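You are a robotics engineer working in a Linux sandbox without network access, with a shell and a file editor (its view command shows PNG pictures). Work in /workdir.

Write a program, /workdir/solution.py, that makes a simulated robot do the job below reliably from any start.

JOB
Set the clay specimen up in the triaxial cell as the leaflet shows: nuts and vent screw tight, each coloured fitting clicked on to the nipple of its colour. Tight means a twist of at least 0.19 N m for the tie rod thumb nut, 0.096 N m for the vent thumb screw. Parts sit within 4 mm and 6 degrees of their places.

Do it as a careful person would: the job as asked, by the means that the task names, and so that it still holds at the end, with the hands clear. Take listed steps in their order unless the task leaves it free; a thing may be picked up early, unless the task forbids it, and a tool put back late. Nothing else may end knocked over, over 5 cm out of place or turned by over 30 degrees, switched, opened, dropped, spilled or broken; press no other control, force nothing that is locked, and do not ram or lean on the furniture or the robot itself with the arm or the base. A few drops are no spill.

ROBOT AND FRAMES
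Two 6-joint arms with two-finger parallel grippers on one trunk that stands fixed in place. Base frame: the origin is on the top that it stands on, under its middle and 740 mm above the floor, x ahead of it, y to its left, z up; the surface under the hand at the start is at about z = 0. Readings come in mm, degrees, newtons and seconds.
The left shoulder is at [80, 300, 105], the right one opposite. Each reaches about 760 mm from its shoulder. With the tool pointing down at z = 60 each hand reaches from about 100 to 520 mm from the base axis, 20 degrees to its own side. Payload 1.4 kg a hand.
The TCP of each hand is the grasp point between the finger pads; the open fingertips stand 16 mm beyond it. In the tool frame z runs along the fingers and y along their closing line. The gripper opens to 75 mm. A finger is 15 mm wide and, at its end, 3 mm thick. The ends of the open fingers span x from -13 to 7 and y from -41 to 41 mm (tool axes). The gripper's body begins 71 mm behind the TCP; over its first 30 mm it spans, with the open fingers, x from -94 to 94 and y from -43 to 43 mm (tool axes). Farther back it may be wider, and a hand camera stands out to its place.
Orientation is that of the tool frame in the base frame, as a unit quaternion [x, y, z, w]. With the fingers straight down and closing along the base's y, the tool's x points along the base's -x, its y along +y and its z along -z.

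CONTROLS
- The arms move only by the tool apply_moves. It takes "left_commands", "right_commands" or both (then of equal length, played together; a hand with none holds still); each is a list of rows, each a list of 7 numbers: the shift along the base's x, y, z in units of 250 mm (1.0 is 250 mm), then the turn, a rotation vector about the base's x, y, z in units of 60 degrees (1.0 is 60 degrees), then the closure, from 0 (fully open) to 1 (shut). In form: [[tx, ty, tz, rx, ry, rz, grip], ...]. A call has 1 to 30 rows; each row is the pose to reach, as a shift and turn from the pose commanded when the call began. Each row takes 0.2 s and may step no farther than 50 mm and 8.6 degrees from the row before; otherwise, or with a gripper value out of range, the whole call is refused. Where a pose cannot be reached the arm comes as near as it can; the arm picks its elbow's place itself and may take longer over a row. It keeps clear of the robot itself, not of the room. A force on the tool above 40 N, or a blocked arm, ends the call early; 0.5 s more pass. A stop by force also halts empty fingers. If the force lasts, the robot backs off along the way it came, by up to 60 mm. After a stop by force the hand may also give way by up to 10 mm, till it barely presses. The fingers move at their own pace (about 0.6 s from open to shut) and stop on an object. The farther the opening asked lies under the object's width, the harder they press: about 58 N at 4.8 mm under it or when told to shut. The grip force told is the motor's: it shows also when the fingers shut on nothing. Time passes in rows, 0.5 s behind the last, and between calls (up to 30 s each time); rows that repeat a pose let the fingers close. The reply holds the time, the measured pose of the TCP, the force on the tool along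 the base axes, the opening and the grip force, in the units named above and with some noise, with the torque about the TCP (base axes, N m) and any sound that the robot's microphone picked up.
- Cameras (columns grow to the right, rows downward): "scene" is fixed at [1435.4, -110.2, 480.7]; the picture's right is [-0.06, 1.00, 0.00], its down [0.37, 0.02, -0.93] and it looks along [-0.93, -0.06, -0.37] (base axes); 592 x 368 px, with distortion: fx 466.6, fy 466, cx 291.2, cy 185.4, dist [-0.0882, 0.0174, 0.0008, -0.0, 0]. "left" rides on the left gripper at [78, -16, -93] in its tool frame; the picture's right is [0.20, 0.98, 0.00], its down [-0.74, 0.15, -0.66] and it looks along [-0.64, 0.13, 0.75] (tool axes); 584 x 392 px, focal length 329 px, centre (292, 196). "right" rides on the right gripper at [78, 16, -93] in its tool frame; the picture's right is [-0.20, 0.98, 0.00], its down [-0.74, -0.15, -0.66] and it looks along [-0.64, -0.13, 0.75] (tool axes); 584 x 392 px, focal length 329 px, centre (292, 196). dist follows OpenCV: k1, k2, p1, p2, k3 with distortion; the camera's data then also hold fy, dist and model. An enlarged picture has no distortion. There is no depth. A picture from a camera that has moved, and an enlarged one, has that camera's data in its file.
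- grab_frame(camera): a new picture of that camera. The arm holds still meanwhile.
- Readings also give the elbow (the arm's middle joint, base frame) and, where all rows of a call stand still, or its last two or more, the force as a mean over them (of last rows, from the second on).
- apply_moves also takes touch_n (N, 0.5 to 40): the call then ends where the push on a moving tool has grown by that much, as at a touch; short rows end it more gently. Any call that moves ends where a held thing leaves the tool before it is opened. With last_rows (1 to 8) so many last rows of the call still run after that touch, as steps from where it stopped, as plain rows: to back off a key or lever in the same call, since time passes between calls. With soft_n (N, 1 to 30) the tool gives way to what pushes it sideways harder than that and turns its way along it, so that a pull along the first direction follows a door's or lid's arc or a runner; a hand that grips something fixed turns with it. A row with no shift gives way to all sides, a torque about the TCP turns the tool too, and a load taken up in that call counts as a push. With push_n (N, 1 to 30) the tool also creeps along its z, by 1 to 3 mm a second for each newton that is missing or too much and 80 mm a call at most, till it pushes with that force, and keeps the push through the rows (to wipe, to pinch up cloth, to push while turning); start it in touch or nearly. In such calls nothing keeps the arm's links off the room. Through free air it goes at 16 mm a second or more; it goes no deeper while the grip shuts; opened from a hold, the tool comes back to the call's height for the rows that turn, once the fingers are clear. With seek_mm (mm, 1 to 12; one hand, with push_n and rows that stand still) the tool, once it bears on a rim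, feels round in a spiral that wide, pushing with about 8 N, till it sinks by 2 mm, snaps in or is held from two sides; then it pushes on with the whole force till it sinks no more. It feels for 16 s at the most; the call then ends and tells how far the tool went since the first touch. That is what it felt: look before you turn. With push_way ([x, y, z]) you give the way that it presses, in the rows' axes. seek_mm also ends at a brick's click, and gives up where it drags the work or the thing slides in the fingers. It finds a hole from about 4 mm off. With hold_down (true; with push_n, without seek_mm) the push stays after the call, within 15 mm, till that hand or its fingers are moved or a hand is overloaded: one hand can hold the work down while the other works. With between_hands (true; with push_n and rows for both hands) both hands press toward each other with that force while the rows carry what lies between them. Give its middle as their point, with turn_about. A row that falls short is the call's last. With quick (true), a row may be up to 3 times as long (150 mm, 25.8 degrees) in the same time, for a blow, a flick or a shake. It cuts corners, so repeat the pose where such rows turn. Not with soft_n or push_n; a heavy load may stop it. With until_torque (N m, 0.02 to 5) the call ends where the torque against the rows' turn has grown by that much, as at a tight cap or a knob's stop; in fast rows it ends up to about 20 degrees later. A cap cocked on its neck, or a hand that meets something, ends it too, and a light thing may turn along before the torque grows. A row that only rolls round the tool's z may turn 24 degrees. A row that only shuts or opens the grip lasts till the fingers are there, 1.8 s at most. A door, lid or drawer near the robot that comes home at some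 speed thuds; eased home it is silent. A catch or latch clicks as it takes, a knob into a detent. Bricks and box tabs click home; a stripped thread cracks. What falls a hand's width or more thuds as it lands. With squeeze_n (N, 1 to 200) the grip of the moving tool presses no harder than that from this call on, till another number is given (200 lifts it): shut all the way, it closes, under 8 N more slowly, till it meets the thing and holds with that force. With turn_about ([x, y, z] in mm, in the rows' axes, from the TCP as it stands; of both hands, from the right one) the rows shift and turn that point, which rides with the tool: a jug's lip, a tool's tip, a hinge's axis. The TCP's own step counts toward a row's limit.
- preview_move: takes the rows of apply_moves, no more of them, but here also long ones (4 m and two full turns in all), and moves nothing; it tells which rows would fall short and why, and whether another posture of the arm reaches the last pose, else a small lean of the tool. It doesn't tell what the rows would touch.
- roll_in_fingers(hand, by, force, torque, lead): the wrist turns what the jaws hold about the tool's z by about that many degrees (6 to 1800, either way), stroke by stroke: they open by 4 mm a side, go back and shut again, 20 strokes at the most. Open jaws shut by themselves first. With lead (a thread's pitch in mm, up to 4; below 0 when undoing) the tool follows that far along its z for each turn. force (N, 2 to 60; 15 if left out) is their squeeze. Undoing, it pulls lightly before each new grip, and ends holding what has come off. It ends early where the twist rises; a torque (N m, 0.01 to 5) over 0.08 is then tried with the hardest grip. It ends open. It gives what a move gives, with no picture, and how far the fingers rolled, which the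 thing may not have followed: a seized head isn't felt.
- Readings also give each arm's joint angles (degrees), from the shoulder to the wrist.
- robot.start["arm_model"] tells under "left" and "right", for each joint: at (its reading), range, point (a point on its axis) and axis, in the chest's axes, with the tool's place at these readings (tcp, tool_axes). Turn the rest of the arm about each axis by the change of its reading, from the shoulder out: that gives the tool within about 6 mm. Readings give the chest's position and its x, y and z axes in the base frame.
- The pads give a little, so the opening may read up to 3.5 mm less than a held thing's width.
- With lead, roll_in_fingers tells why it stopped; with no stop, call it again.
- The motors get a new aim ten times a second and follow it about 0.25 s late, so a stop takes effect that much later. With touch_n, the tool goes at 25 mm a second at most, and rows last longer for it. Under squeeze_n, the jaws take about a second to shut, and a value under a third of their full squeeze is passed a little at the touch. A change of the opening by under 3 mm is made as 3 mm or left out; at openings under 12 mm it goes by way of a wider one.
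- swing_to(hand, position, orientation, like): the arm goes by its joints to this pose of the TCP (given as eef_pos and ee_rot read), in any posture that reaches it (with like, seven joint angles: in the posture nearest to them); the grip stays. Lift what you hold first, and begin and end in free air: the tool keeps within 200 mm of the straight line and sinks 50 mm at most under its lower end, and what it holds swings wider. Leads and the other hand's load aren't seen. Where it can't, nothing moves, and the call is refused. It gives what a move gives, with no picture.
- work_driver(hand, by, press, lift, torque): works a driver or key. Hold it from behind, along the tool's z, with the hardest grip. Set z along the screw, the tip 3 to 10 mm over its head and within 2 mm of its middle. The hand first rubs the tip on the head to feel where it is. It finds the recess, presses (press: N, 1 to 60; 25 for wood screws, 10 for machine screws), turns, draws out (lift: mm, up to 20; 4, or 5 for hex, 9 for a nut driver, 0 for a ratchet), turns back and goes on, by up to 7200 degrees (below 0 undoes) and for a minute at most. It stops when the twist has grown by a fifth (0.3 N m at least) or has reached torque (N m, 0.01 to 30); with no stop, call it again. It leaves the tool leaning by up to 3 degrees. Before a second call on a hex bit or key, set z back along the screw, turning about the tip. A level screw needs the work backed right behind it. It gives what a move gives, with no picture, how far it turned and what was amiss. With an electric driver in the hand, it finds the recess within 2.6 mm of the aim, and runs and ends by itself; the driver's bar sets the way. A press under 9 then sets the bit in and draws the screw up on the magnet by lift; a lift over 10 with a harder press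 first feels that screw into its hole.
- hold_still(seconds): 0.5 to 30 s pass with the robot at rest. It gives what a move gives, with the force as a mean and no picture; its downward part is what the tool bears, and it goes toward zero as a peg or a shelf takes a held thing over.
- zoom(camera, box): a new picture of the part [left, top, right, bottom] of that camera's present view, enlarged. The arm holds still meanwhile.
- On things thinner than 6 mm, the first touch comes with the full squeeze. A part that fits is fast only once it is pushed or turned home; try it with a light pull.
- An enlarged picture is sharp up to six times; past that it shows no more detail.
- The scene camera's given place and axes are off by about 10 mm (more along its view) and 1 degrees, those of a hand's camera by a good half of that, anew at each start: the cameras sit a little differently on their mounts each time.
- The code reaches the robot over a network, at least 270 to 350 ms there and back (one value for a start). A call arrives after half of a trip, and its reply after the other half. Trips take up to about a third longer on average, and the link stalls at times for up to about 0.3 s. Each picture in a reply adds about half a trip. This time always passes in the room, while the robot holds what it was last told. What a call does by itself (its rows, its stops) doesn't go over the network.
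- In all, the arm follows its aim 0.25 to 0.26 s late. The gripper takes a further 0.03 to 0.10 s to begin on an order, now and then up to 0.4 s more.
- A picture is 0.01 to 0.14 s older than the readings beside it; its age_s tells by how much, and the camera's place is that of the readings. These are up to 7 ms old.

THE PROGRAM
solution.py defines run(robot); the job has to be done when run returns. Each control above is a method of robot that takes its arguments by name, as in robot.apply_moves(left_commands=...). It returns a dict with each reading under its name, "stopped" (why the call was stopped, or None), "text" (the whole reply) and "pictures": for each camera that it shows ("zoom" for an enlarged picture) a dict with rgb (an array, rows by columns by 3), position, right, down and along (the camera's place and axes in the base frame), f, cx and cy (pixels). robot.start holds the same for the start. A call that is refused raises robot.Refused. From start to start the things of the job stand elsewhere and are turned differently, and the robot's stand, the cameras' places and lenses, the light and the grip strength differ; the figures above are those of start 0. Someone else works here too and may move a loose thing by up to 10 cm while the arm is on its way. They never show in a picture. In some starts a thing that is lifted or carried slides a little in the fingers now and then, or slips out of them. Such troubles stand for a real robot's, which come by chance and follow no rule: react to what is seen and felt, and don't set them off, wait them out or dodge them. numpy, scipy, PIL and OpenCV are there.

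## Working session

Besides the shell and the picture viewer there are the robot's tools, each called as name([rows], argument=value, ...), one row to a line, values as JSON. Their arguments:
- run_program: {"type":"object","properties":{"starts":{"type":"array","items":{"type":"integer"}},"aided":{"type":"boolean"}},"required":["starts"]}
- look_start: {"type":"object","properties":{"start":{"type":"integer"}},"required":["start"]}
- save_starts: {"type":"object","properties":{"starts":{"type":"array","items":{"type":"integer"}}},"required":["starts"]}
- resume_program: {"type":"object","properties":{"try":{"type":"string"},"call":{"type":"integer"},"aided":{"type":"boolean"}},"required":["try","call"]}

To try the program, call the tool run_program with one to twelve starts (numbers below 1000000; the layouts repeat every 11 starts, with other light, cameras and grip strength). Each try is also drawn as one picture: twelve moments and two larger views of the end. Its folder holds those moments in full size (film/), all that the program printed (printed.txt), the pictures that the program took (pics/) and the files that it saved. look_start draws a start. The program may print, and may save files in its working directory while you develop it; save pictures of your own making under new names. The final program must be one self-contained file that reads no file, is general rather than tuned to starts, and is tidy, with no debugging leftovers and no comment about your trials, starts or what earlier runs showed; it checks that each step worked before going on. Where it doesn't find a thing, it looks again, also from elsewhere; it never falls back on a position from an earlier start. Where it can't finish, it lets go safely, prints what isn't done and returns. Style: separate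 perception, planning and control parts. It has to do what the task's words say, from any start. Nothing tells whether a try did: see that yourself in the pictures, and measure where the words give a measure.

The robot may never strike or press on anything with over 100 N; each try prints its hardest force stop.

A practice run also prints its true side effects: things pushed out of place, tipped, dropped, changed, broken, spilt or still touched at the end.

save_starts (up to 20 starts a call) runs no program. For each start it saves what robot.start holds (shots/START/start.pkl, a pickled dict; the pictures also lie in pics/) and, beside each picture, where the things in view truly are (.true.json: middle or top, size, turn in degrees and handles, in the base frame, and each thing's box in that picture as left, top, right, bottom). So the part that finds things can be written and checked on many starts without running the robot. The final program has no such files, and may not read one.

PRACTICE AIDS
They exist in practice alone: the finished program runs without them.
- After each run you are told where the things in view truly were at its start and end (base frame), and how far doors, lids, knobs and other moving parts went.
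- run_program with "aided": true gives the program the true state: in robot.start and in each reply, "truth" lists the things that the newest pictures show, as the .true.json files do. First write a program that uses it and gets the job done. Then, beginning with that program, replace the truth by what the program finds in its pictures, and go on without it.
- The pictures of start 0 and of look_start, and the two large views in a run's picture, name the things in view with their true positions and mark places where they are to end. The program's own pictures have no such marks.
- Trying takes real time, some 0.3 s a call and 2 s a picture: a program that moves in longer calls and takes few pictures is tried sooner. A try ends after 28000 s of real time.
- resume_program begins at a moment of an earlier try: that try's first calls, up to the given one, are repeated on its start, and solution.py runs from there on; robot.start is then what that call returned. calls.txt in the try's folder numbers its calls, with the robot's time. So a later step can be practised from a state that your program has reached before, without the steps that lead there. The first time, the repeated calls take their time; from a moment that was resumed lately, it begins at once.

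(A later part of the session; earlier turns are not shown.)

View /workdir/v/a.png

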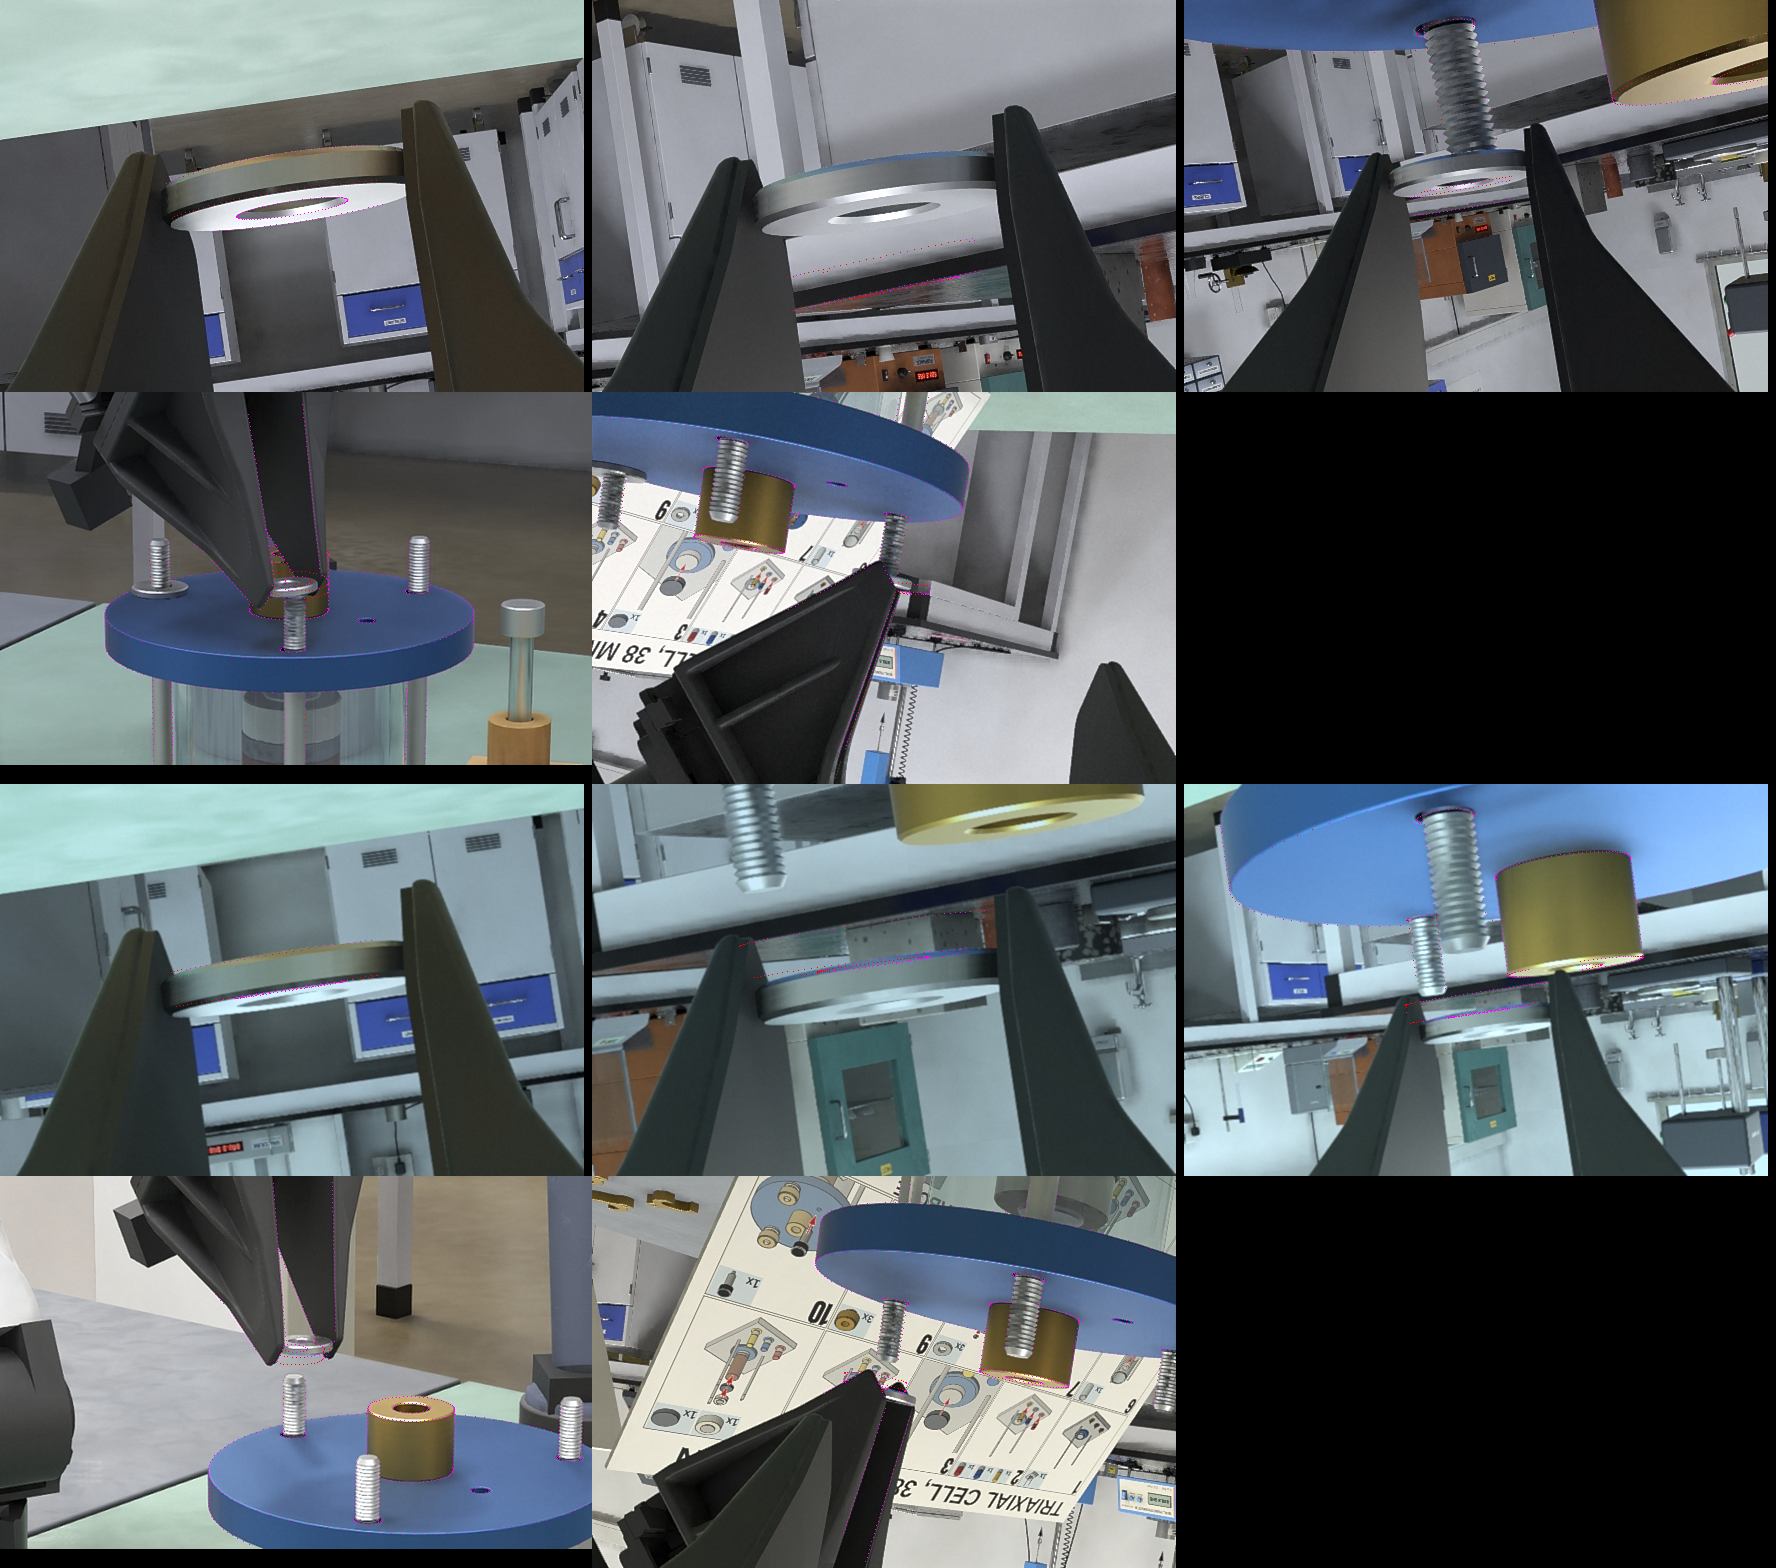

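```bash
cd /workdir; cat src/d_fit.py
```

```text
# =====================================================================================
# Perception: fitting the models' edges to pictures
# =====================================================================================
PIXEL_OFFSET, PIXEL_NOISE, PIXEL_BIAS = 0.5, 0.4, 0.2
EDGE_ERROR = 0.12  # millimetres by which a model's edge may be off
TONES = np.array([(1, 0, 1 / 3), (-1, -1, 1 / 3), (0, 1, 1 / 3)])  # from logarithms of red, green and blue to COLOURS
FOUND = 0.48       # the merit from which a search is believed


class View:
    """A picture without distortion and the frame (right, down, along) of its camera."""

    def __init__(self, picture, frame, screens=(), table=None):
        self.rgb = np.asarray(picture['rgb'])
        self.focal = float(picture['f'])
        self.centre = np.array([picture['cx'], picture['cy']], float) - PIXEL_OFFSET
        self.size = np.array(self.rgb.shape[1::-1])
        self.frame = frame
        self.smooth = cv2.GaussianBlur(self.rgb.astype(np.float32), (0, 0), 0.7)
        self.screens, self.table = list(screens), table
        self.maps = {}

    def project(self, points):
        seen = self.frame.pose.inverse()(points)
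        return seen[..., :2] / np.maximum(seen[..., 2:], 1e-3) * self.focal + self.centre

    def scale(self, point):
        """Pixels to the millimetre at a point."""
        return self.focal / max(self.frame.pose.inverse()(point)[2], 20)

    def on_level(self, pixel, height):
        """The point at a given height that a pixel shows."""
        pose = self.frame.pose
        ray = pose.rot @ np.r_[(np.asarray(pixel) - self.centre) / self.focal, 1]
        return pose.pos + ray * (height - pose.pos[2]) / ray[2]

    def sample(self, pixels):
        pixels = pixels.astype(np.float32)
        return cv2.remap(self.smooth, pixels[..., 0], pixels[..., 1], cv2.INTER_LINEAR,
                         borderMode=cv2.BORDER_REPLICATE)

    def shows(self, points, border=0):
        pixels = self.project(points)
        ahead = (points - self.frame.pose.pos) @ self.frame.pose.axis > 20
        return ahead & ((pixels >= border) & (pixels <= self.size - 1 - border)).all(axis=-1)

    def sees(self, points, screens, own=None):
        """Which points neither these bodies nor the robot hide."""
        eye, seen = self.frame.pose.pos, np.ones(len(points), bool)
        ways = (points - eye) / np.linalg.norm(points - eye, axis=1, keepdims=True)
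        for screen in {*screens, *self.screens}:
            back = screen.pose.inverse()
            middle = screen.pose(screen.shape.middle) - eye
            near = seen & (middle @ middle - (ways @ middle) ** 2 < (screen.shape.extent + 3) ** 2)
            if near.any():
                grow = 2.0 if screen in self.screens and screen is not own else -0.25
                seen[near] = ~screen.shape.hides(back(eye), back(points[near]), grow)
        return seen

    def commonest(self, points):
        """The colour that most of these points have."""
        colours = self.sample(self.project(points[self.shows(points)])[None])[0]
        tones = np.log(colours + 8) @ TONES / (1, 1, 6)
        alike = np.linalg.norm(tones - tones[:, None], axis=2) < 0.045
        return np.median(colours[alike[alike.sum(axis=1).argmax()]], axis=0)

    def likeness(self, colour, points):
        """How well (0 to 1) the picture has a named colour at each point."""
        wanted = np.array(COLOURS[colour], float)
        hue, strength = unit(wanted[:2] + 1e-6), norm(wanted[:2])
        axes = np.array([(*hue, 0), (hue[1], -hue[0], 0), (0, 0, 1)]).T / (
            (0.05, 0.04, 0.2) + strength * np.array((0.3, 0.14, 0.3)))
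        column, row, inside = self.cells(self.size, self.project(points))
        miss = (np.log((self.smooth[row, column] + 8) / (self.table + 8)) @ TONES - wanted) @ axes
        return np.exp(-(miss ** 2).sum(axis=-1) / 2) * inside

    @cached_property
    def slants(self):
        """For eight directions, how clearly an edge runs that way at each pixel."""
        image = cv2.GaussianBlur(self.smooth, (0, 0), 0.7)
        across, down = (cv2.Sobel(image, cv2.CV_32F, *order) / 8 for order in ((1, 0), (0, 1)))
        xx, yy, xy = (across ** 2).sum(axis=2), (down ** 2).sum(axis=2), (across * down).sum(axis=2)
        steep = np.sqrt(xx + yy) + 1e-3
        clear = np.clip((steep - 1) / (steep + 4), 0, 1)
        return [(clear * ((xx * np.sin(a) ** 2 + yy * np.cos(a) ** 2 - xy * np.sin(2 * a)) / steep ** 2) ** 4)
                .astype(np.float16) for a in np.arange(8, dtype=np.float32) * np.pi / 8]

    def edge_map(self, blur):
        """The slants, blurred, as far as they stand out from their surroundings."""
        blur = 1.5 ** max(0, round(np.log(max(blur, 1e-3)) / np.log(1.5)))
        if blur not in self.maps:
            shrink, layers = min(1, 2.25 / blur), []
            width = 2 * int((4 * blur + 3) * shrink) + 1
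            for slant in self.slants:
                small = cv2.resize(slant.astype(np.float32), None, fx=shrink, fy=shrink, interpolation=cv2.INTER_AREA)
                near = cv2.GaussianBlur(small, (0, 0), blur * shrink)
                layers.append(((near - cv2.blur(near, (width, width))) * max(1, blur / 2)).astype(np.float16))
            self.maps[blur] = np.stack(layers)
        return self.maps[blur]

    def on_edges(self, pixels, ahead, blur):
        """How clearly an edge runs from each pixel towards the one just ahead of it."""
        along = ahead - pixels
        slant = np.rint(np.arctan2(along[..., 1], along[..., 0]) * 8 / np.pi).astype(int) % 8
        layers = self.edge_map(blur)
        column, row, inside = self.cells(layers.shape[:0:-1], pixels)
        return layers[slant, row, column].astype(np.float32) * inside

    def cells(self, size, pixels):
        """The pixels' columns and rows in a map of the picture of this size, and which lie within it."""
        column, row = np.moveaxis(np.floor((np.clip(pixels, -9, 9999) + 0.5) * size / self.size).astype(np.int32), -1, 0)
        inside = (column >= 0) & (row >= 0) & (column < size[0]) & (row < size[1])
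        return column * inside, row * inside, inside


def stitch(tiles):
    """One picture from enlarged ones of a camera that stands still."""
    focal = float(np.mean([tile['f'] for tile in tiles]))
    ends = [(np.array([(0, 0), tile['rgb'].shape[1::-1]]) - (tile['cx'], tile['cy'])) / tile['f'] for tile in tiles]
    low, high = focal * np.min(ends, axis=(0, 1)), focal * np.max(ends, axis=(0, 1))
    size, total = tuple((high - low).astype(int).tolist()), 1e-6
    for tile in tiles:
        scale = focal / tile['f']
        shift = -low - PIXEL_OFFSET - scale * (np.array([tile['cx'], tile['cy']]) - PIXEL_OFFSET)
        inward = np.outer(*(np.minimum(np.arange(n), np.arange(n)[::-1]) for n in tile['rgb'].shape[:2]))
        layers = np.dstack([tile['rgb'] * inward[..., None], inward]).astype(np.float32)
        total = total + cv2.warpAffine(layers, np.c_[scale * np.eye(2), shift], size)
    return dict(rgb=(total[..., :3] / total[..., 3:]).clip(0, 255).astype(np.uint8), f=focal, cx=-low[0], cy=-low[1])


def camera_pose(picture):
    axes = np.array([picture['right'], picture['down'], picture['along']], float).T
    return Pose(Rotation.from_matrix(axes).as_matrix(), picture['position'])


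class Edges:
    """The points on a body's edges that a view should show, and the edges found near them."""

    def __init__(self, view, body, screens, spacing=4.0):
        self.view, self.body = view, body
        eye, pose = view.frame.pose.pos, body.pose
        local, tangents, numbers = body.shape.edge_points(pose.inverse()(eye), view.focal, spacing)
        points = pose(local)
        pixels = view.project(points)
        along = (view.project(pose(local + 0.1 * tangents)) - pixels)
        length = np.linalg.norm(along, axis=1)
        keep = view.shows(points, 3) & (length > 1e-6)
        keep[keep] = view.sees(points[keep], [body, *screens], body)
        self.local, self.tangents = local[keep], tangents[keep]
        self.pixels, self.numbers = pixels[keep], numbers[keep]
        self.scale = view.scale(points[keep].mean(axis=0)) if keep.any() else 1.0
        self.along = along[keep] / length[keep, None]
        self.normals = self.along[:, ::-1] * (1, -1)
        self.reach = self.offsets = self.strength = None

    def __len__(self):
        return len(self.local)

    def search(self, reach):
        """Finds the three best steps in colour across each edge point."""
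        self.reach = reach
        steps = np.arange(-reach - 1.5, reach + 1.6, 0.5)
        across = self.pixels[:, None] + steps[None, :, None] * self.normals[:, None]
        profile = sum(self.view.sample(across + k * self.along[:, None]) for k in (-1.3, 0, 1.3)) / 3
        slope = np.linalg.norm(profile[:, 2:] - profile[:, :-2], axis=2)
        left, middle, right = slope[:, :-2], slope[:, 1:-1], slope[:, 2:]
        peaks = np.where((middle >= left) & (middle > right), middle, 0)
        place = steps[2:-2] + 0.25 * (left - right) / np.minimum(left - 2 * middle + right, -1e-6)
        best = np.argsort(-peaks, axis=1)[:, :3]
        self.strength = np.take_along_axis(peaks, best, 1)
        self.offsets = np.where(self.strength > 0, np.take_along_axis(place, best, 1), 99)

    def misfit(self, width):
        """Each point's distance from its likeliest edge, and the trust in that edge."""
        moved = ((self.view.project(self.body.pose(self.local)) - self.pixels) * self.normals).sum(axis=1)
        gaps = self.offsets - moved[:, None]
        clear = np.clip((self.strength - 2.0) / 6.0, 0, 1)
        rank = np.sqrt(self.strength / np.maximum(self.strength.max(axis=1, keepdims=True), 1e-6))
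        trust = clear * rank / (1 + (gaps / width) ** 2) ** 2
        pick = trust.argmax(axis=1)[:, None]
        return np.take_along_axis(gaps, pick, 1)[:, 0], np.take_along_axis(trust, pick, 1)[:, 0]

    def sense(self, frame):
        """1 if the body rides on the frame, -1 if the camera does, 0 if both or neither do."""
        return (frame in self.body.chain()) - (frame in self.view.frame.chain())

    def slopes(self, frame):
        """How the points move across their edges, in pixels, as a frame is nudged."""
        if not self.sense(frame):
            return 0.0
        return self.sense(frame) * pixel_slopes(self.view, self.body.pose(self.local), self.normals, frame.pose)

    def moved(self, frame, steps, local):
        """The pixels at which points of the body show after each of the frame's nudges."""
        points = (frame.pose.inverse() @ self.body.pose)(local)
        turns = Rotation.from_rotvec(steps[:, 3:]).as_matrix()
        if self.sense(frame) > 0:
            points = points @ turns.transpose(0, 2, 1) + steps[:, None, :3]
        else:
            points = (points - steps[:, None, :3]) @ turns
        return self.view.project(frame.pose(points))

    def rate(self, frame, steps, blur):
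        """For each nudge of the frame, how well the points then lie on edges, summed."""
        pixels = self.moved(frame, steps, self.local)
        return self.view.on_edges(pixels, self.moved(frame, steps, self.local + 0.1 * self.tangents), blur).sum(axis=1)


def pixel_slopes(view, points, normals, pose):
    camera = view.frame.pose
    seen = camera.inverse()(points)
    inward = -(normals * seen[:, :2]).sum(axis=1) / seen[:, 2]
    pull = (np.c_[normals, inward] * (view.focal / seen[:, 2:])) @ camera.rot.T
    return np.c_[pull @ pose.rot, np.cross(points - pose.pos, pull) @ pose.rot]


def spread(shift, turn):
    """A covariance from standard deviations in millimetres and degrees (0 holds an axis)."""
    sigma = np.r_[np.broadcast_to(shift, 3), np.broadcast_to(turn, 3) * DEG]
    return np.diag(np.maximum(sigma, 1e-6) ** 2)


class Fit:
    """Moves the free frames until the bodies' edges lie on the edges in the views.

    `sights` pairs each view with the bodies to look for in it. `free` gives for each frame
    that may move the covariance of its present pose. `screens` are things that may hide edges.
    """

    def __init__(self, sights, free, screens=()):
        self.sights, self.frames, self.screens = sights, list(free), list(screens)
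        self.priors = [frame.local for frame in self.frames]
        self.stiffness = np.zeros((6 * len(free),) * 2)
        for i, covariance in enumerate(free.values()):
            self.stiffness[6 * i:6 * i + 6, 6 * i:6 * i + 6] = np.linalg.inv(covariance)
        self.information = self.stiffness
        self.edges = []

    def gather(self, spacing=4.0):
        found = [Edges(view, body, [*bodies, *self.screens], spacing)
                 for view, bodies in self.sights for body in bodies]
        self.edges = [edges for edges in found if len(edges)]

    def slopes(self, edges):
        rows = np.zeros((len(edges), 6 * len(self.frames)))
        for i, frame in enumerate(self.frames):
            rows[:, 6 * i:6 * i + 6] = edges.slopes(frame)
        return rows

    def drift(self):
        return np.concatenate([prior.step_to(frame.local) for prior, frame in zip(self.priors, self.frames)])

    def apply(self, step):
        for i, frame in enumerate(self.frames):
            frame.local = frame.local.nudged(step[6 * i:6 * i + 6])

    def improve(self, share):
        information, pull = self.stiffness.copy(), -self.stiffness @ self.drift()
        for edges in self.edges:
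            gaps, trust = edges.misfit(share * edges.reach)
            rows = self.slopes(edges)
            # Points on one edge share the model's error, so a long edge counts for less per point.
            crowd = np.bincount(edges.numbers, trust)[edges.numbers]
            shared = EDGE_ERROR * edges.scale
            weight = trust / (PIXEL_NOISE ** 2 + (shared ** 2 + PIXEL_BIAS ** 2) * crowd / 4)
            information += rows.T @ (rows * weight[:, None])
            pull += rows.T @ (weight * gaps)
        self.information = information
        self.apply(np.linalg.solve(information, pull))

    def refine(self, reaches=(6, 4, 2.5, 2)):
        """Draws the edges in from the given distances in pixels, or more in a much enlarged view."""
        for reach in reaches:
            self.gather()
            for edges in self.edges:
                edges.search(reach * max(1, edges.scale / 4))
            for share in (0.9, 0.65, 0.5):
                self.improve(share)
        return self

    def scan(self, frame, covariance, tries=500, seed=0):
        """Moves a frame to the best of many poses drawn about its present one."""
        chance, root = np.random.default_rng(seed), np.linalg.cholesky(covariance)
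        self.gather(spacing=9)
        movers = [edges for edges in self.edges if edges.sense(frame)]
        wander = [np.sqrt(((edges.slopes(frame) @ root) ** 2).sum(axis=1).mean()) for edges in movers]
        best, size = np.zeros((1, 6)), 1.0
        while movers and size * max(wander) > 1.0:
            draws = np.vstack([best, np.resize(best, (tries, 6)) + size * chance.normal(size=(tries, 6))])
            rates = sum(edges.rate(frame, draws @ root.T, size * far / 5) for edges, far in zip(movers, wander))
            best, size = draws[np.argsort(-rates)[:int(4 + 16 * size)]], size / 2
        frame.local = frame.local.nudged(root @ best[0])
        return self

    def covariance(self, frame):
        i = 6 * self.frames.index(frame)
        return np.linalg.inv(self.information)[i:i + 6, i:i + 6]

    def support(self, body=None, view=None):
        """The share of the expected edge points that were found, and their number."""
        hits = [edges.misfit(0.75 * edges.reach)[1] > 0.25 for edges in self.edges
                if body in (None, edges.body) and view in (None, edges.view)]
        hits = np.concatenate(hits) if hits else np.zeros(0)
        return float(hits.sum() / max(len(hits), 1)), int(hits.sum())


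class Search:
    """Looks far and wide for a body that stands upright, with what rides on it.

    Colours say where it may be; the edges decide between the likeliest places.
    """

    def __init__(self, views, family, others):
        self.views, self.family, self.others, self.body = views, family, others, family[0]
        self.turns, self.patches, self.chance = bool(self.body.shape.blocks), {}, np.random.default_rng(0)
        for member in family:
            for colour, points in member.shape.patches:
                self.patches.setdefault(colour, []).extend((self.body.pose.inverse() @ member.pose)(points))

    @staticmethod
    def spots(points, places, yaws):
        cos, sin, (x, y, z) = np.cos(yaws)[:, None], np.sin(yaws)[:, None], np.transpose(points)
        return np.stack([cos * x - sin * y, sin * x + cos * y, 0 * cos + z], axis=-1) + places[:, None, :3]

    def colours(self, view, places):
        """How well (0 to 1) all the colours fit at each place (x, y, z, yaw)."""
        rates = np.ones(len(places))
        for colour, points in self.patches.items():
            points = self.spots(points, places, places[:, 3])
            likeness = view.likeness(colour, points)
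            likely = likeness > 0.15
            behind = 1.5 * points[likely] - 0.5 * view.frame.pose.pos
            alike = [other for other in self.others if colour in dict(other.shape.patches)]
            likeness[likely] *= view.sees(points[likely], self.others) * (0.4 + 0.6 * view.sees(behind, alike))
            rates *= (0.03 + likeness.mean(axis=1)) ** (1 / len(self.patches))
        return rates

    def outline(self, view, places, slack):
        """How well a round body's edges fit at each place, give or take `slack` millimetres."""
        ways, shape = view.frame.pose.pos - places[:, :3], self.body.shape
        eye = np.array([np.median(np.hypot(ways[:, 0], ways[:, 1])), 0, np.median(ways[:, 2])])
        points, tangents, _ = shape.edge_points(eye, norm(eye), shape.extent / 5)
        shown = ~shape.hides(eye, points, -0.25)
        pixels, ahead = (view.project(self.spots(local[shown], places, np.arctan2(ways[:, 1], ways[:, 0])))
                         for local in (points, points + 0.1 * tangents))
        return view.on_edges(pixels, ahead, slack * view.focal / norm(eye) / 2).mean(axis=1)

    def rate(self, places, slack=0.0):
        """How well the body fits at each place, in the view where it fits best."""
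        rates = np.array([np.concatenate([self.colours(view, places[first:first + 5000])
                                          for first in range(0, len(places), 5000)]) for view in self.views])
        for view, rate in zip(self.views * (slack > 0 and not self.body.shape.turns), rates):
            likely = rate >= 0.4 * rate.max()
            rate[~likely] = 0
            rate[likely] *= 0.05 + self.outline(view, places[likely], slack).clip(0)
        return rates.max(axis=0)

    def grounded(self, places):
        """The places with the height of the table, or of the board or plate that lies there."""
        places[:, 2] = 0
        for other in self.others:
            if other.name in BOARD_TOP:
                over = other.pose.inverse()(places[:, :3])[:, :2]
                low, high = other.shape.corners[0][[0, 2], :2]
                places[((over > low) & (over < high)).all(axis=1), 2] = BOARD_TOP[other.name]
        return places

    def candidates(self, low, high, count):
        size, lever = 15.0 if self.body.shape.turns else 5.0, 0.7 * self.body.shape.extent
        tries = int(np.clip(np.prod(np.subtract(high, low)) / size ** 2 * (12 if self.turns else 1.5), 3000, 50000))
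        places = self.chance.uniform((*low, 0, 0), (*high, 0, 2 * np.pi * self.turns), (tries, 4))
        for share, kept in ((1, 20), (1, 12), (0.6, 6), (0.3, 3), (0.15, 1)):
            rates = self.rate(self.grounded(places), size * share + 1)
            places, best = places[np.argsort(-rates)[:3000]], []
            while len(places) and len(best) < kept * count:
                best.append(places[0])
                away = np.c_[places[:, :2] - places[0, :2], wrap(places[:, 3] - places[0, 3]) * lever]
                places = places[np.linalg.norm(away, axis=1) > 8 + 1.5 * size]
            noise = self.chance.normal(size=(60 * len(best), 4)) * (size, size, 0, size / lever * self.turns)
            places = np.vstack([best, np.resize(best, noise.shape) + share * noise])
        return np.array(best)

    def merit(self, fit):
        pose = self.body.pose
        if any(other.shape.gap((other.pose.inverse() @ pose)(self.body.shape.skin), 0) < -7 for other in self.others
               if self.body.shape.opaque or other.shape.blocks):
            return 0.0
        return fit.support()[0] * np.sqrt(self.rate(np.array([[*pose.pos, pose.yaw]]))[0])

    def verify(self, place, rise):
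        reach = max(10, self.body.shape.extent / 12)
        self.body.place(upright(place[:3], place[3]))
        fit = Fit([(view, self.family) for view in self.views],
                  {self.body: spread((50, 50, rise), (0, 0, 5 * self.turns))}, self.others)
        fit.scan(self.body, spread((reach, reach, 0), (0, 0, 3 * self.turns)), 800)
        merit = self.merit(fit.refine((8, 6, 4, 3, 2) if rise > 2 else (5, 3, 2)))
        return merit, self.body.local

    def run(self, low, high, rise=0.0):
        """Puts the body in the best place between two corners and gives its merit (0 to 1).

        `rise` is how far from the table the cameras' errors may make it seem.
        """
        found = [(0.0, self.body.local)]
        for count in (6, 12, 16):
            places = self.candidates(low, high, count)
            rates = self.rate(places, 3)
            found += [self.verify(place, rise) for place in places[rates >= 0.5 * rates.max()]]
            merit, self.body.local = max(found, key=lambda pair: pair[0])
            if merit > FOUND:
                break
        if self.body.name == 'head':
            self.find_holes()
        return merit

    def find_holes(self):
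        """Turns the head till its holes lie where its face is not blue."""
        poses = [upright(self.body.pose.pos, yaw * DEG) for yaw in range(360)]
        holes = np.vstack([pose(np.c_[[*RODS, VENT_HOLE], np.full(4, HEAD_THICK + 0.1)]) for pose in poses])
        blue = sum(np.where(view.shows(holes) & view.sees(holes, [self.body, *self.others]),
                            view.likeness('blue', holes), 0.3) for view in self.views).reshape(-1, 4).sum(axis=1)
        self.body.place(poses[np.argmin(sum(np.roll(blue, k) for k in range(-3, 4)))])
```

```bash
cd /workdir; cat src/a_geometry.py; grep -n "def finger_shape" -A45 src/f_hand.py src/e_kin.py | cut -d- -f3- | head -70
```

```text
"""Sets a clay specimen up in a triaxial cell with a two-armed robot."""
from contextlib import suppress
from functools import cached_property
from typing import NamedTuple

import cv2
import numpy as np
from scipy.spatial import ConvexHull
from scipy.spatial.transform import Rotation

# =====================================================================================
# Geometry (millimetres; angles in radians unless a name or comment says degrees)
# =====================================================================================
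DEG = np.pi / 180
UP = np.array([0.0, 0.0, 1.0])


def rot_x(a):
    c, s = np.cos(a), np.sin(a)
    return np.array([[1, 0, 0], [0, c, -s], [0, s, c]])


def rot_y(a):
    c, s = np.cos(a), np.sin(a)
    return np.array([[c, 0, s], [0, 1, 0], [-s, 0, c]])


def rot_z(a):
    c, s = np.cos(a), np.sin(a)
    return np.array([[c, -s, 0], [s, c, 0], [0, 0, 1]])


def rot_of(vector):
    return cv2.Rodrigues(np.asarray(vector, float))[0]


def turn_of(rot):
    return Rotation.from_matrix(rot).as_rotvec()


def norm(v):
    return float(np.linalg.norm(v))


def unit(v):
    return np.asarray(v, float) / max(norm(v), 1e-12)


def wrap(angle, period=2 * np.pi):
    return (angle + period / 2) % period - period / 2


def heading(angle):
    return np.array([np.cos(angle), np.sin(angle), 0.0])


def bearing(v):
    return float(np.arctan2(v[1], v[0]))


def ring(radius, height, at=(0, 0), count=8):
    return [radius * heading(2 * np.pi * k / count) + (*at, height) for k in range(count)]


def column(foot, top):
    return np.outer(np.linspace(foot, top, 5), UP)


def grid(*axes):
    return np.stack(np.meshgrid(*axes, indexing='ij'), axis=-1).reshape(-1, len(axes)).astype(float)


def turn_between(a, b):
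    """The shortest turn that takes direction a to direction b."""
    axis = np.cross(a, b)
    return unit(axis) * np.arctan2(norm(axis), np.dot(a, b))


class Pose:
    """A rigid transform. a @ b chains two of them; a(points) maps points."""

    def __init__(self, rot=None, pos=(0, 0, 0)):
        self.rot = np.eye(3) if rot is None else np.array(rot, float)
        self.pos = np.array(pos, float)

    def __matmul__(self, other):
        return Pose(self.rot @ other.rot, self.rot @ other.pos + self.pos)

    def __call__(self, points):
        return np.asarray(points, float) @ self.rot.T + self.pos

    def inverse(self):
        return Pose(self.rot.T, -self.rot.T @ self.pos)

    def shifted(self, shift):
        return Pose(self.rot, self.pos + shift)

    def turned(self, turn, about):
        rot = rot_of(turn)
        return Pose(rot @ self.rot, rot @ (self.pos - about) + about)

    def nudged(self, step):
        """This pose after a small shift and turn (six numbers) along its own axes."""
        return self @ Pose(rot_of(step[3:]), step[:3])

    def step_to(self, other):
        """The six numbers by which this pose has to be nudged to become the other."""
        between = self.inverse() @ other
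        return np.r_[between.pos, turn_of(between.rot)]

    @property
    def axis(self):
        return self.rot[:, 2]

    @property
    def yaw(self):
        return bearing(self.rot[:, 0])

    @property
    def lean(self):
        return float(np.arccos(np.clip(self.rot[2, 2], -1, 1)))


def upright(pos, yaw=0.0):
    return Pose(rot_z(yaw), pos)


def between(a, b, share):
    """A pose on the straight way from a to b."""
    return Pose(rot_of(share * turn_of(b.rot @ a.rot.T)) @ a.rot, a.pos + share * (b.pos - a.pos))


def apart(a, b):
    """The distance and the angle in degrees between two poses."""
    return norm(a.pos - b.pos), norm(turn_of(a.rot @ b.rot.T)) / DEG


class Frame:
    """A pose that may ride on another frame and that a fit may change."""

    def __init__(self, local, parent=None):
        self.local, self.parent = local, parent

    @property
    def pose(self):
        return self.local if self.parent is None else self.parent.pose @ self.local

    def chain(self):
        return [self] + (self.parent.chain() if self.parent else [])

    def attach(self, parent):
        """Makes the frame ride on another one from where it is now."""
        self.local = self.pose if parent is None else parent.pose.inverse() @ self.pose
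        self.parent = parent

    def place(self, pose):
        self.local = pose if self.parent is None else self.parent.pose.inverse() @ pose


class Shape:
    """Upright cylinders and convex blocks, with the edges that they show in a picture."""

    def __init__(self, opaque=True, turns=False):
        self.opaque = opaque
        self.turns = turns  # whether a turn about the vertical shows
        self.drums = []   # cylinders: x, y, radius, foot, top, bore
        self.blocks = []  # convex solids: rows of plane equations
        self.rims = []    # level circles: x, y, radius, height
        self.walls = []   # outlines of cylinders: x, y, radius, foot, top
        self.lines = []   # straight edges: both ends
        self.corners = []  # the blocks' corner points
        self.patches = []  # a colour and points that show it

    def paint(self, colour, points):
        self.patches.append((colour, np.array(points, float)))
        return self

    def drum(self, radius, foot, top, at=(0, 0), rims=(True, True), bore=0.0, outline=True):
        self.drums.append((*at, radius, foot, top, bore))
        if outline:
            self.walls.append((*at, radius, foot, top))
        for height, shown in zip((foot, top), rims):
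            if shown:
                self.rim(radius, height, at)
        return self

    def rim(self, radius, height, at=(0, 0)):
        self.rims.append((*at, radius, height))
        return self

    def block(self, corners):
        planes = ConvexHull(corners).equations
        self.blocks.append(np.unique(planes.round(5), axis=0))
        self.corners.append(np.array(corners, float))
        self.turns = True
        return self

    def box(self, low, high, edges=True):
        corners = np.array([[x, y, z] for z in (low[2], high[2]) for x, y in (
            (low[0], low[1]), (high[0], low[1]), (high[0], high[1]), (low[0], high[1]))], float)
        if edges:
            self.lines += [(corners[4 + i], corners[4 + (i + 1) % 4]) for i in range(4)]
        return self.block(corners)

    def edge_points(self, eye, focal, spacing):
        """Points about `spacing` pixels apart on the edges, with tangents and edge numbers."""
        points, tangents = [], []

        def count(length, middle, least, most):
            return int(np.clip(length * focal / max(norm(middle - eye), 20) / spacing, least, most))

        for x, y, radius, z in self.rims:
            n = count(2 * np.pi * radius, np.array([x, y, z]), 8, 120)
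            angle = np.arange(n) * 2 * np.pi / n
            cos, sin = np.cos(angle), np.sin(angle)
            points.append(np.c_[x + radius * cos, y + radius * sin, np.full(n, z)])
            tangents.append(np.c_[-sin, cos, np.zeros(n)])
        lines = list(self.lines)
        for x, y, radius, foot, top in self.walls:
            way = eye - (x, y, eye[2])
            half = np.arccos(min(1.0, radius / max(norm(way), 1e-6)))
            for side in (-1, 1):
                at = radius * heading(bearing(way) + side * half) + (x, y, 0)
                lines.append((at + foot * UP, at + top * UP))
        for a, b in lines:
            n = count(norm(b - a), (a + b) / 2, 1, 80)
            points.append(a + np.outer((np.arange(n) + 0.5) / n, b - a))
            tangents.append(np.tile(unit(b - a), (n, 1)))
        numbers = np.concatenate([np.full(len(p), i) for i, p in enumerate(points)])
        return np.vstack(points), np.vstack(tangents), numbers

    def hides(self, eye, points, grow):
        """Which points the solids, grown by `grow`, hide from the eye."""
        ray = points - eye
        ray[np.abs(ray) < 1e-9] = 1e-9
        hidden = np.zeros(len(points), bool)
        if not self.opaque:
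            return hidden
        square = ray[:, 0] ** 2 + ray[:, 1] ** 2
        for x, y, radius, foot, top, _ in self.drums:
            off = eye[:2] - (x, y)
            middle = -(ray[:, :2] @ off) / square
            room = middle ** 2 - (off @ off - (radius + grow) ** 2) / square
            half = np.sqrt(np.maximum(room, 0))
            a, b = (foot - grow - eye[2]) / ray[:, 2], (top + grow - eye[2]) / ray[:, 2]
            enter = np.maximum(np.maximum(middle - half, np.minimum(a, b)), 0)
            hidden |= enter < np.minimum(np.minimum(middle + half, np.maximum(a, b)), 1)
        for planes in self.blocks:
            slope = ray @ planes[:, :3].T
            slope[np.abs(slope) < 1e-9] = 1e-9
            cross = (grow - planes[:, :3] @ eye - planes[:, 3]) / slope
            enter = np.maximum(np.where(slope < 0, cross, 0).max(axis=1), 0)
            hidden |= enter < np.minimum(np.where(slope > 0, cross, 1).min(axis=1), 1)
        return hidden

    def distance(self, points):
        """How far the points lie outside the solids (negative inside)."""
        nearest = np.full(len(points), 1e4)
        for x, y, radius, foot, top, bore in self.drums:
            out = np.hypot(points[:, 0] - x, points[:, 1] - y)
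            out = np.maximum(out - radius, bore - out) if bore else out - radius
            off = np.maximum(foot - points[:, 2], points[:, 2] - top)
            gap = np.where((out > 0) & (off > 0), np.hypot(out, off), np.maximum(out, off))
            nearest = np.minimum(nearest, gap)
        for planes in self.blocks:
            nearest = np.minimum(nearest, (points @ planes[:, :3].T + planes[:, 3]).max(axis=1))
        return nearest

    @cached_property
    def skin(self):
        """Points a few millimetres apart along the blocks' ridges and round the cylinders."""
        points = []
        for corners in self.corners:
            faces = ConvexHull(corners).simplices
            for a, b in {tuple(sorted(face[[i, i - 1]])) for face in faces for i in range(3)}:
                points.append(np.linspace(corners[a], corners[b], 2 + int(norm(corners[a] - corners[b]) / 9)))
        for x, y, radius, foot, top, _ in self.drums:
            rows = 2 + int((top - foot) / max(5, radius / 2))
            points += [ring(radius, z, (x, y), 6 + int(radius / 2)) for z in np.linspace(foot, top, rows)]
        points = np.vstack(points)
        return points[np.unique((points / 2).round(), axis=0, return_index=True)[1]]

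    @cached_property
    def bounds(self):
        return self.skin.min(axis=0) - 1, self.skin.max(axis=0) + 1

    @cached_property
    def middle(self):
        return (self.bounds[0] + self.bounds[1]) / 2

    @cached_property
    def extent(self):
        return float(np.linalg.norm(self.skin - self.middle, axis=1).max())

    def gap(self, points, limit):
        """The least distance of the points from the solids, if it is under the limit."""
        low, high = self.bounds
        near = points[((points > low - limit) & (points < high + limit)).all(axis=1)]
        return min(limit, self.distance(near).min()) if len(near) else limit


class Body(Frame):
    """A shape in a place."""

    def __init__(self, name, shape, local, parent=None):
        super().__init__(local, parent)
        self.name, self.shape = name, shape

    @property
    def middle(self):
        return self.pose(self.shape.middle)

    def family(self, bodies):
        """This body and those of the given ones that ride on it."""
        return [self] + [body for body in bodies if self in body.chain()[1:]]


class Trouble(Exception):
    """A step did not work out."""
src/f_hand.py:3:def finger_shape(sign):
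    """One finger in the tool's axes, with its pad at y = 0."""
    named = dict(tip=(6.2, -0.36, 15.4), heel=(-6.1, -0.24, 14.7), tip_back=(6.2, 2.82, 15.4),
                 heel_back=(-6.1, 2.82, 14.7), front=(6.7, 2.73, -46.8), rear=(-47.2, 1.6, -31.8),
                 rear_back=(-47.7, 12.8, -31.8), bend=(6.1, 7.7, -11.6), rib=(6.1, 20.4, -41.8))
    at = {name: np.multiply(point, (1, sign, 1)) for name, point in named.items()}
    root = np.multiply([(7, 3, -62), (7, 26, -62), (7, 26, -50), (-60, 26, -50), (-60, 3, -62), (-60, 26, -62)],
                       (1, sign, 1))
    shape = Shape().block([point for name, point in at.items() if name != 'rib'])
    shape.block([at['bend'], at['front'], at['rear'], at['rear_back'], *root])
    for a, b in (('tip', 'front'), ('heel', 'rear'), ('tip', 'heel'), ('tip_back', 'bend'),
                 ('bend', 'rib'), ('tip', 'tip_back')):
        trim = unit(at[b] - at[a]) * (1.5 if norm(at[b] - at[a]) > 8 else 0.7)
        shape.lines.append((at[a] + trim, at[b] - trim))
    tail = [(x, y * sign, z) for x, z in ((-48, -32), (-60, -62), (-93, -53), (-93, -62)) for y in (8, 25)]
    return shape.block(tail)


def palm_shape(side):
    """The gripper's rails and motor and the camera on its stalk, in the tool's axes."""
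    shape = Shape().box((-88, -44, -86), (0, 44, -58), edges=False)
    shape.box((-98, -17, -114), (-70, 17, -86), edges=False).drum(30, -195, -86, (-44, 0))
    cube = camera_mount(side)([(x, y, z) for x in (-13, 13) for y in (-11, 11) for z in (-26, -2)])
    stalk = [np.add(end, (0, y, z)) for end in (cube.mean(axis=0), (-44, 0, -120)) for y in (-4, 4) for z in (-4, 4)]
    return shape.block(cube).block(stalk)


class ArmModel:
    """Where the tool truly is for given joint readings, learnt from the hand camera's pictures.

    The unknowns come in sixes: the tool's seat on the wrist, the arm's seat on the table,
    the joints' zeros, their give under load and their play. The last three are a shift of
    the tool that the joints make up between them.
    """
    MEAN = np.r_[np.zeros(18), 0, 0.045, 0.08, 0.33, 0.8, 0.3, 0.13, 0.01, 0.01, 0.02, 0.03, 0.02, 0, 0, 0]
    SIGMA = np.r_[0.8, 0.8, 0.8, 0.5, 0.5, 0.5, 4, 4, 2, 0.8, 0.8, 0.5, 1.5, 1.0, 1.5, 4.0, 2.5, 3.0,
                  1e-3, 0.02, 0.05, 0.1, 0.5, 0.3, 0.05, 0.02, 0.02, 0.03, 0.03, 0.03, 16, 12, 6]
    UNITS = np.array([1, 1, 1, DEG, DEG, DEG])
    SCATTER = spread(0.5, 0.09)
    STRAIGHTEST = 40.0

    def __init__(self, side):
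        self.side = side
        self.adopt(self.MEAN)
        self.covariance = np.diag(self.SIGMA ** 2)
        self.samples = []
```

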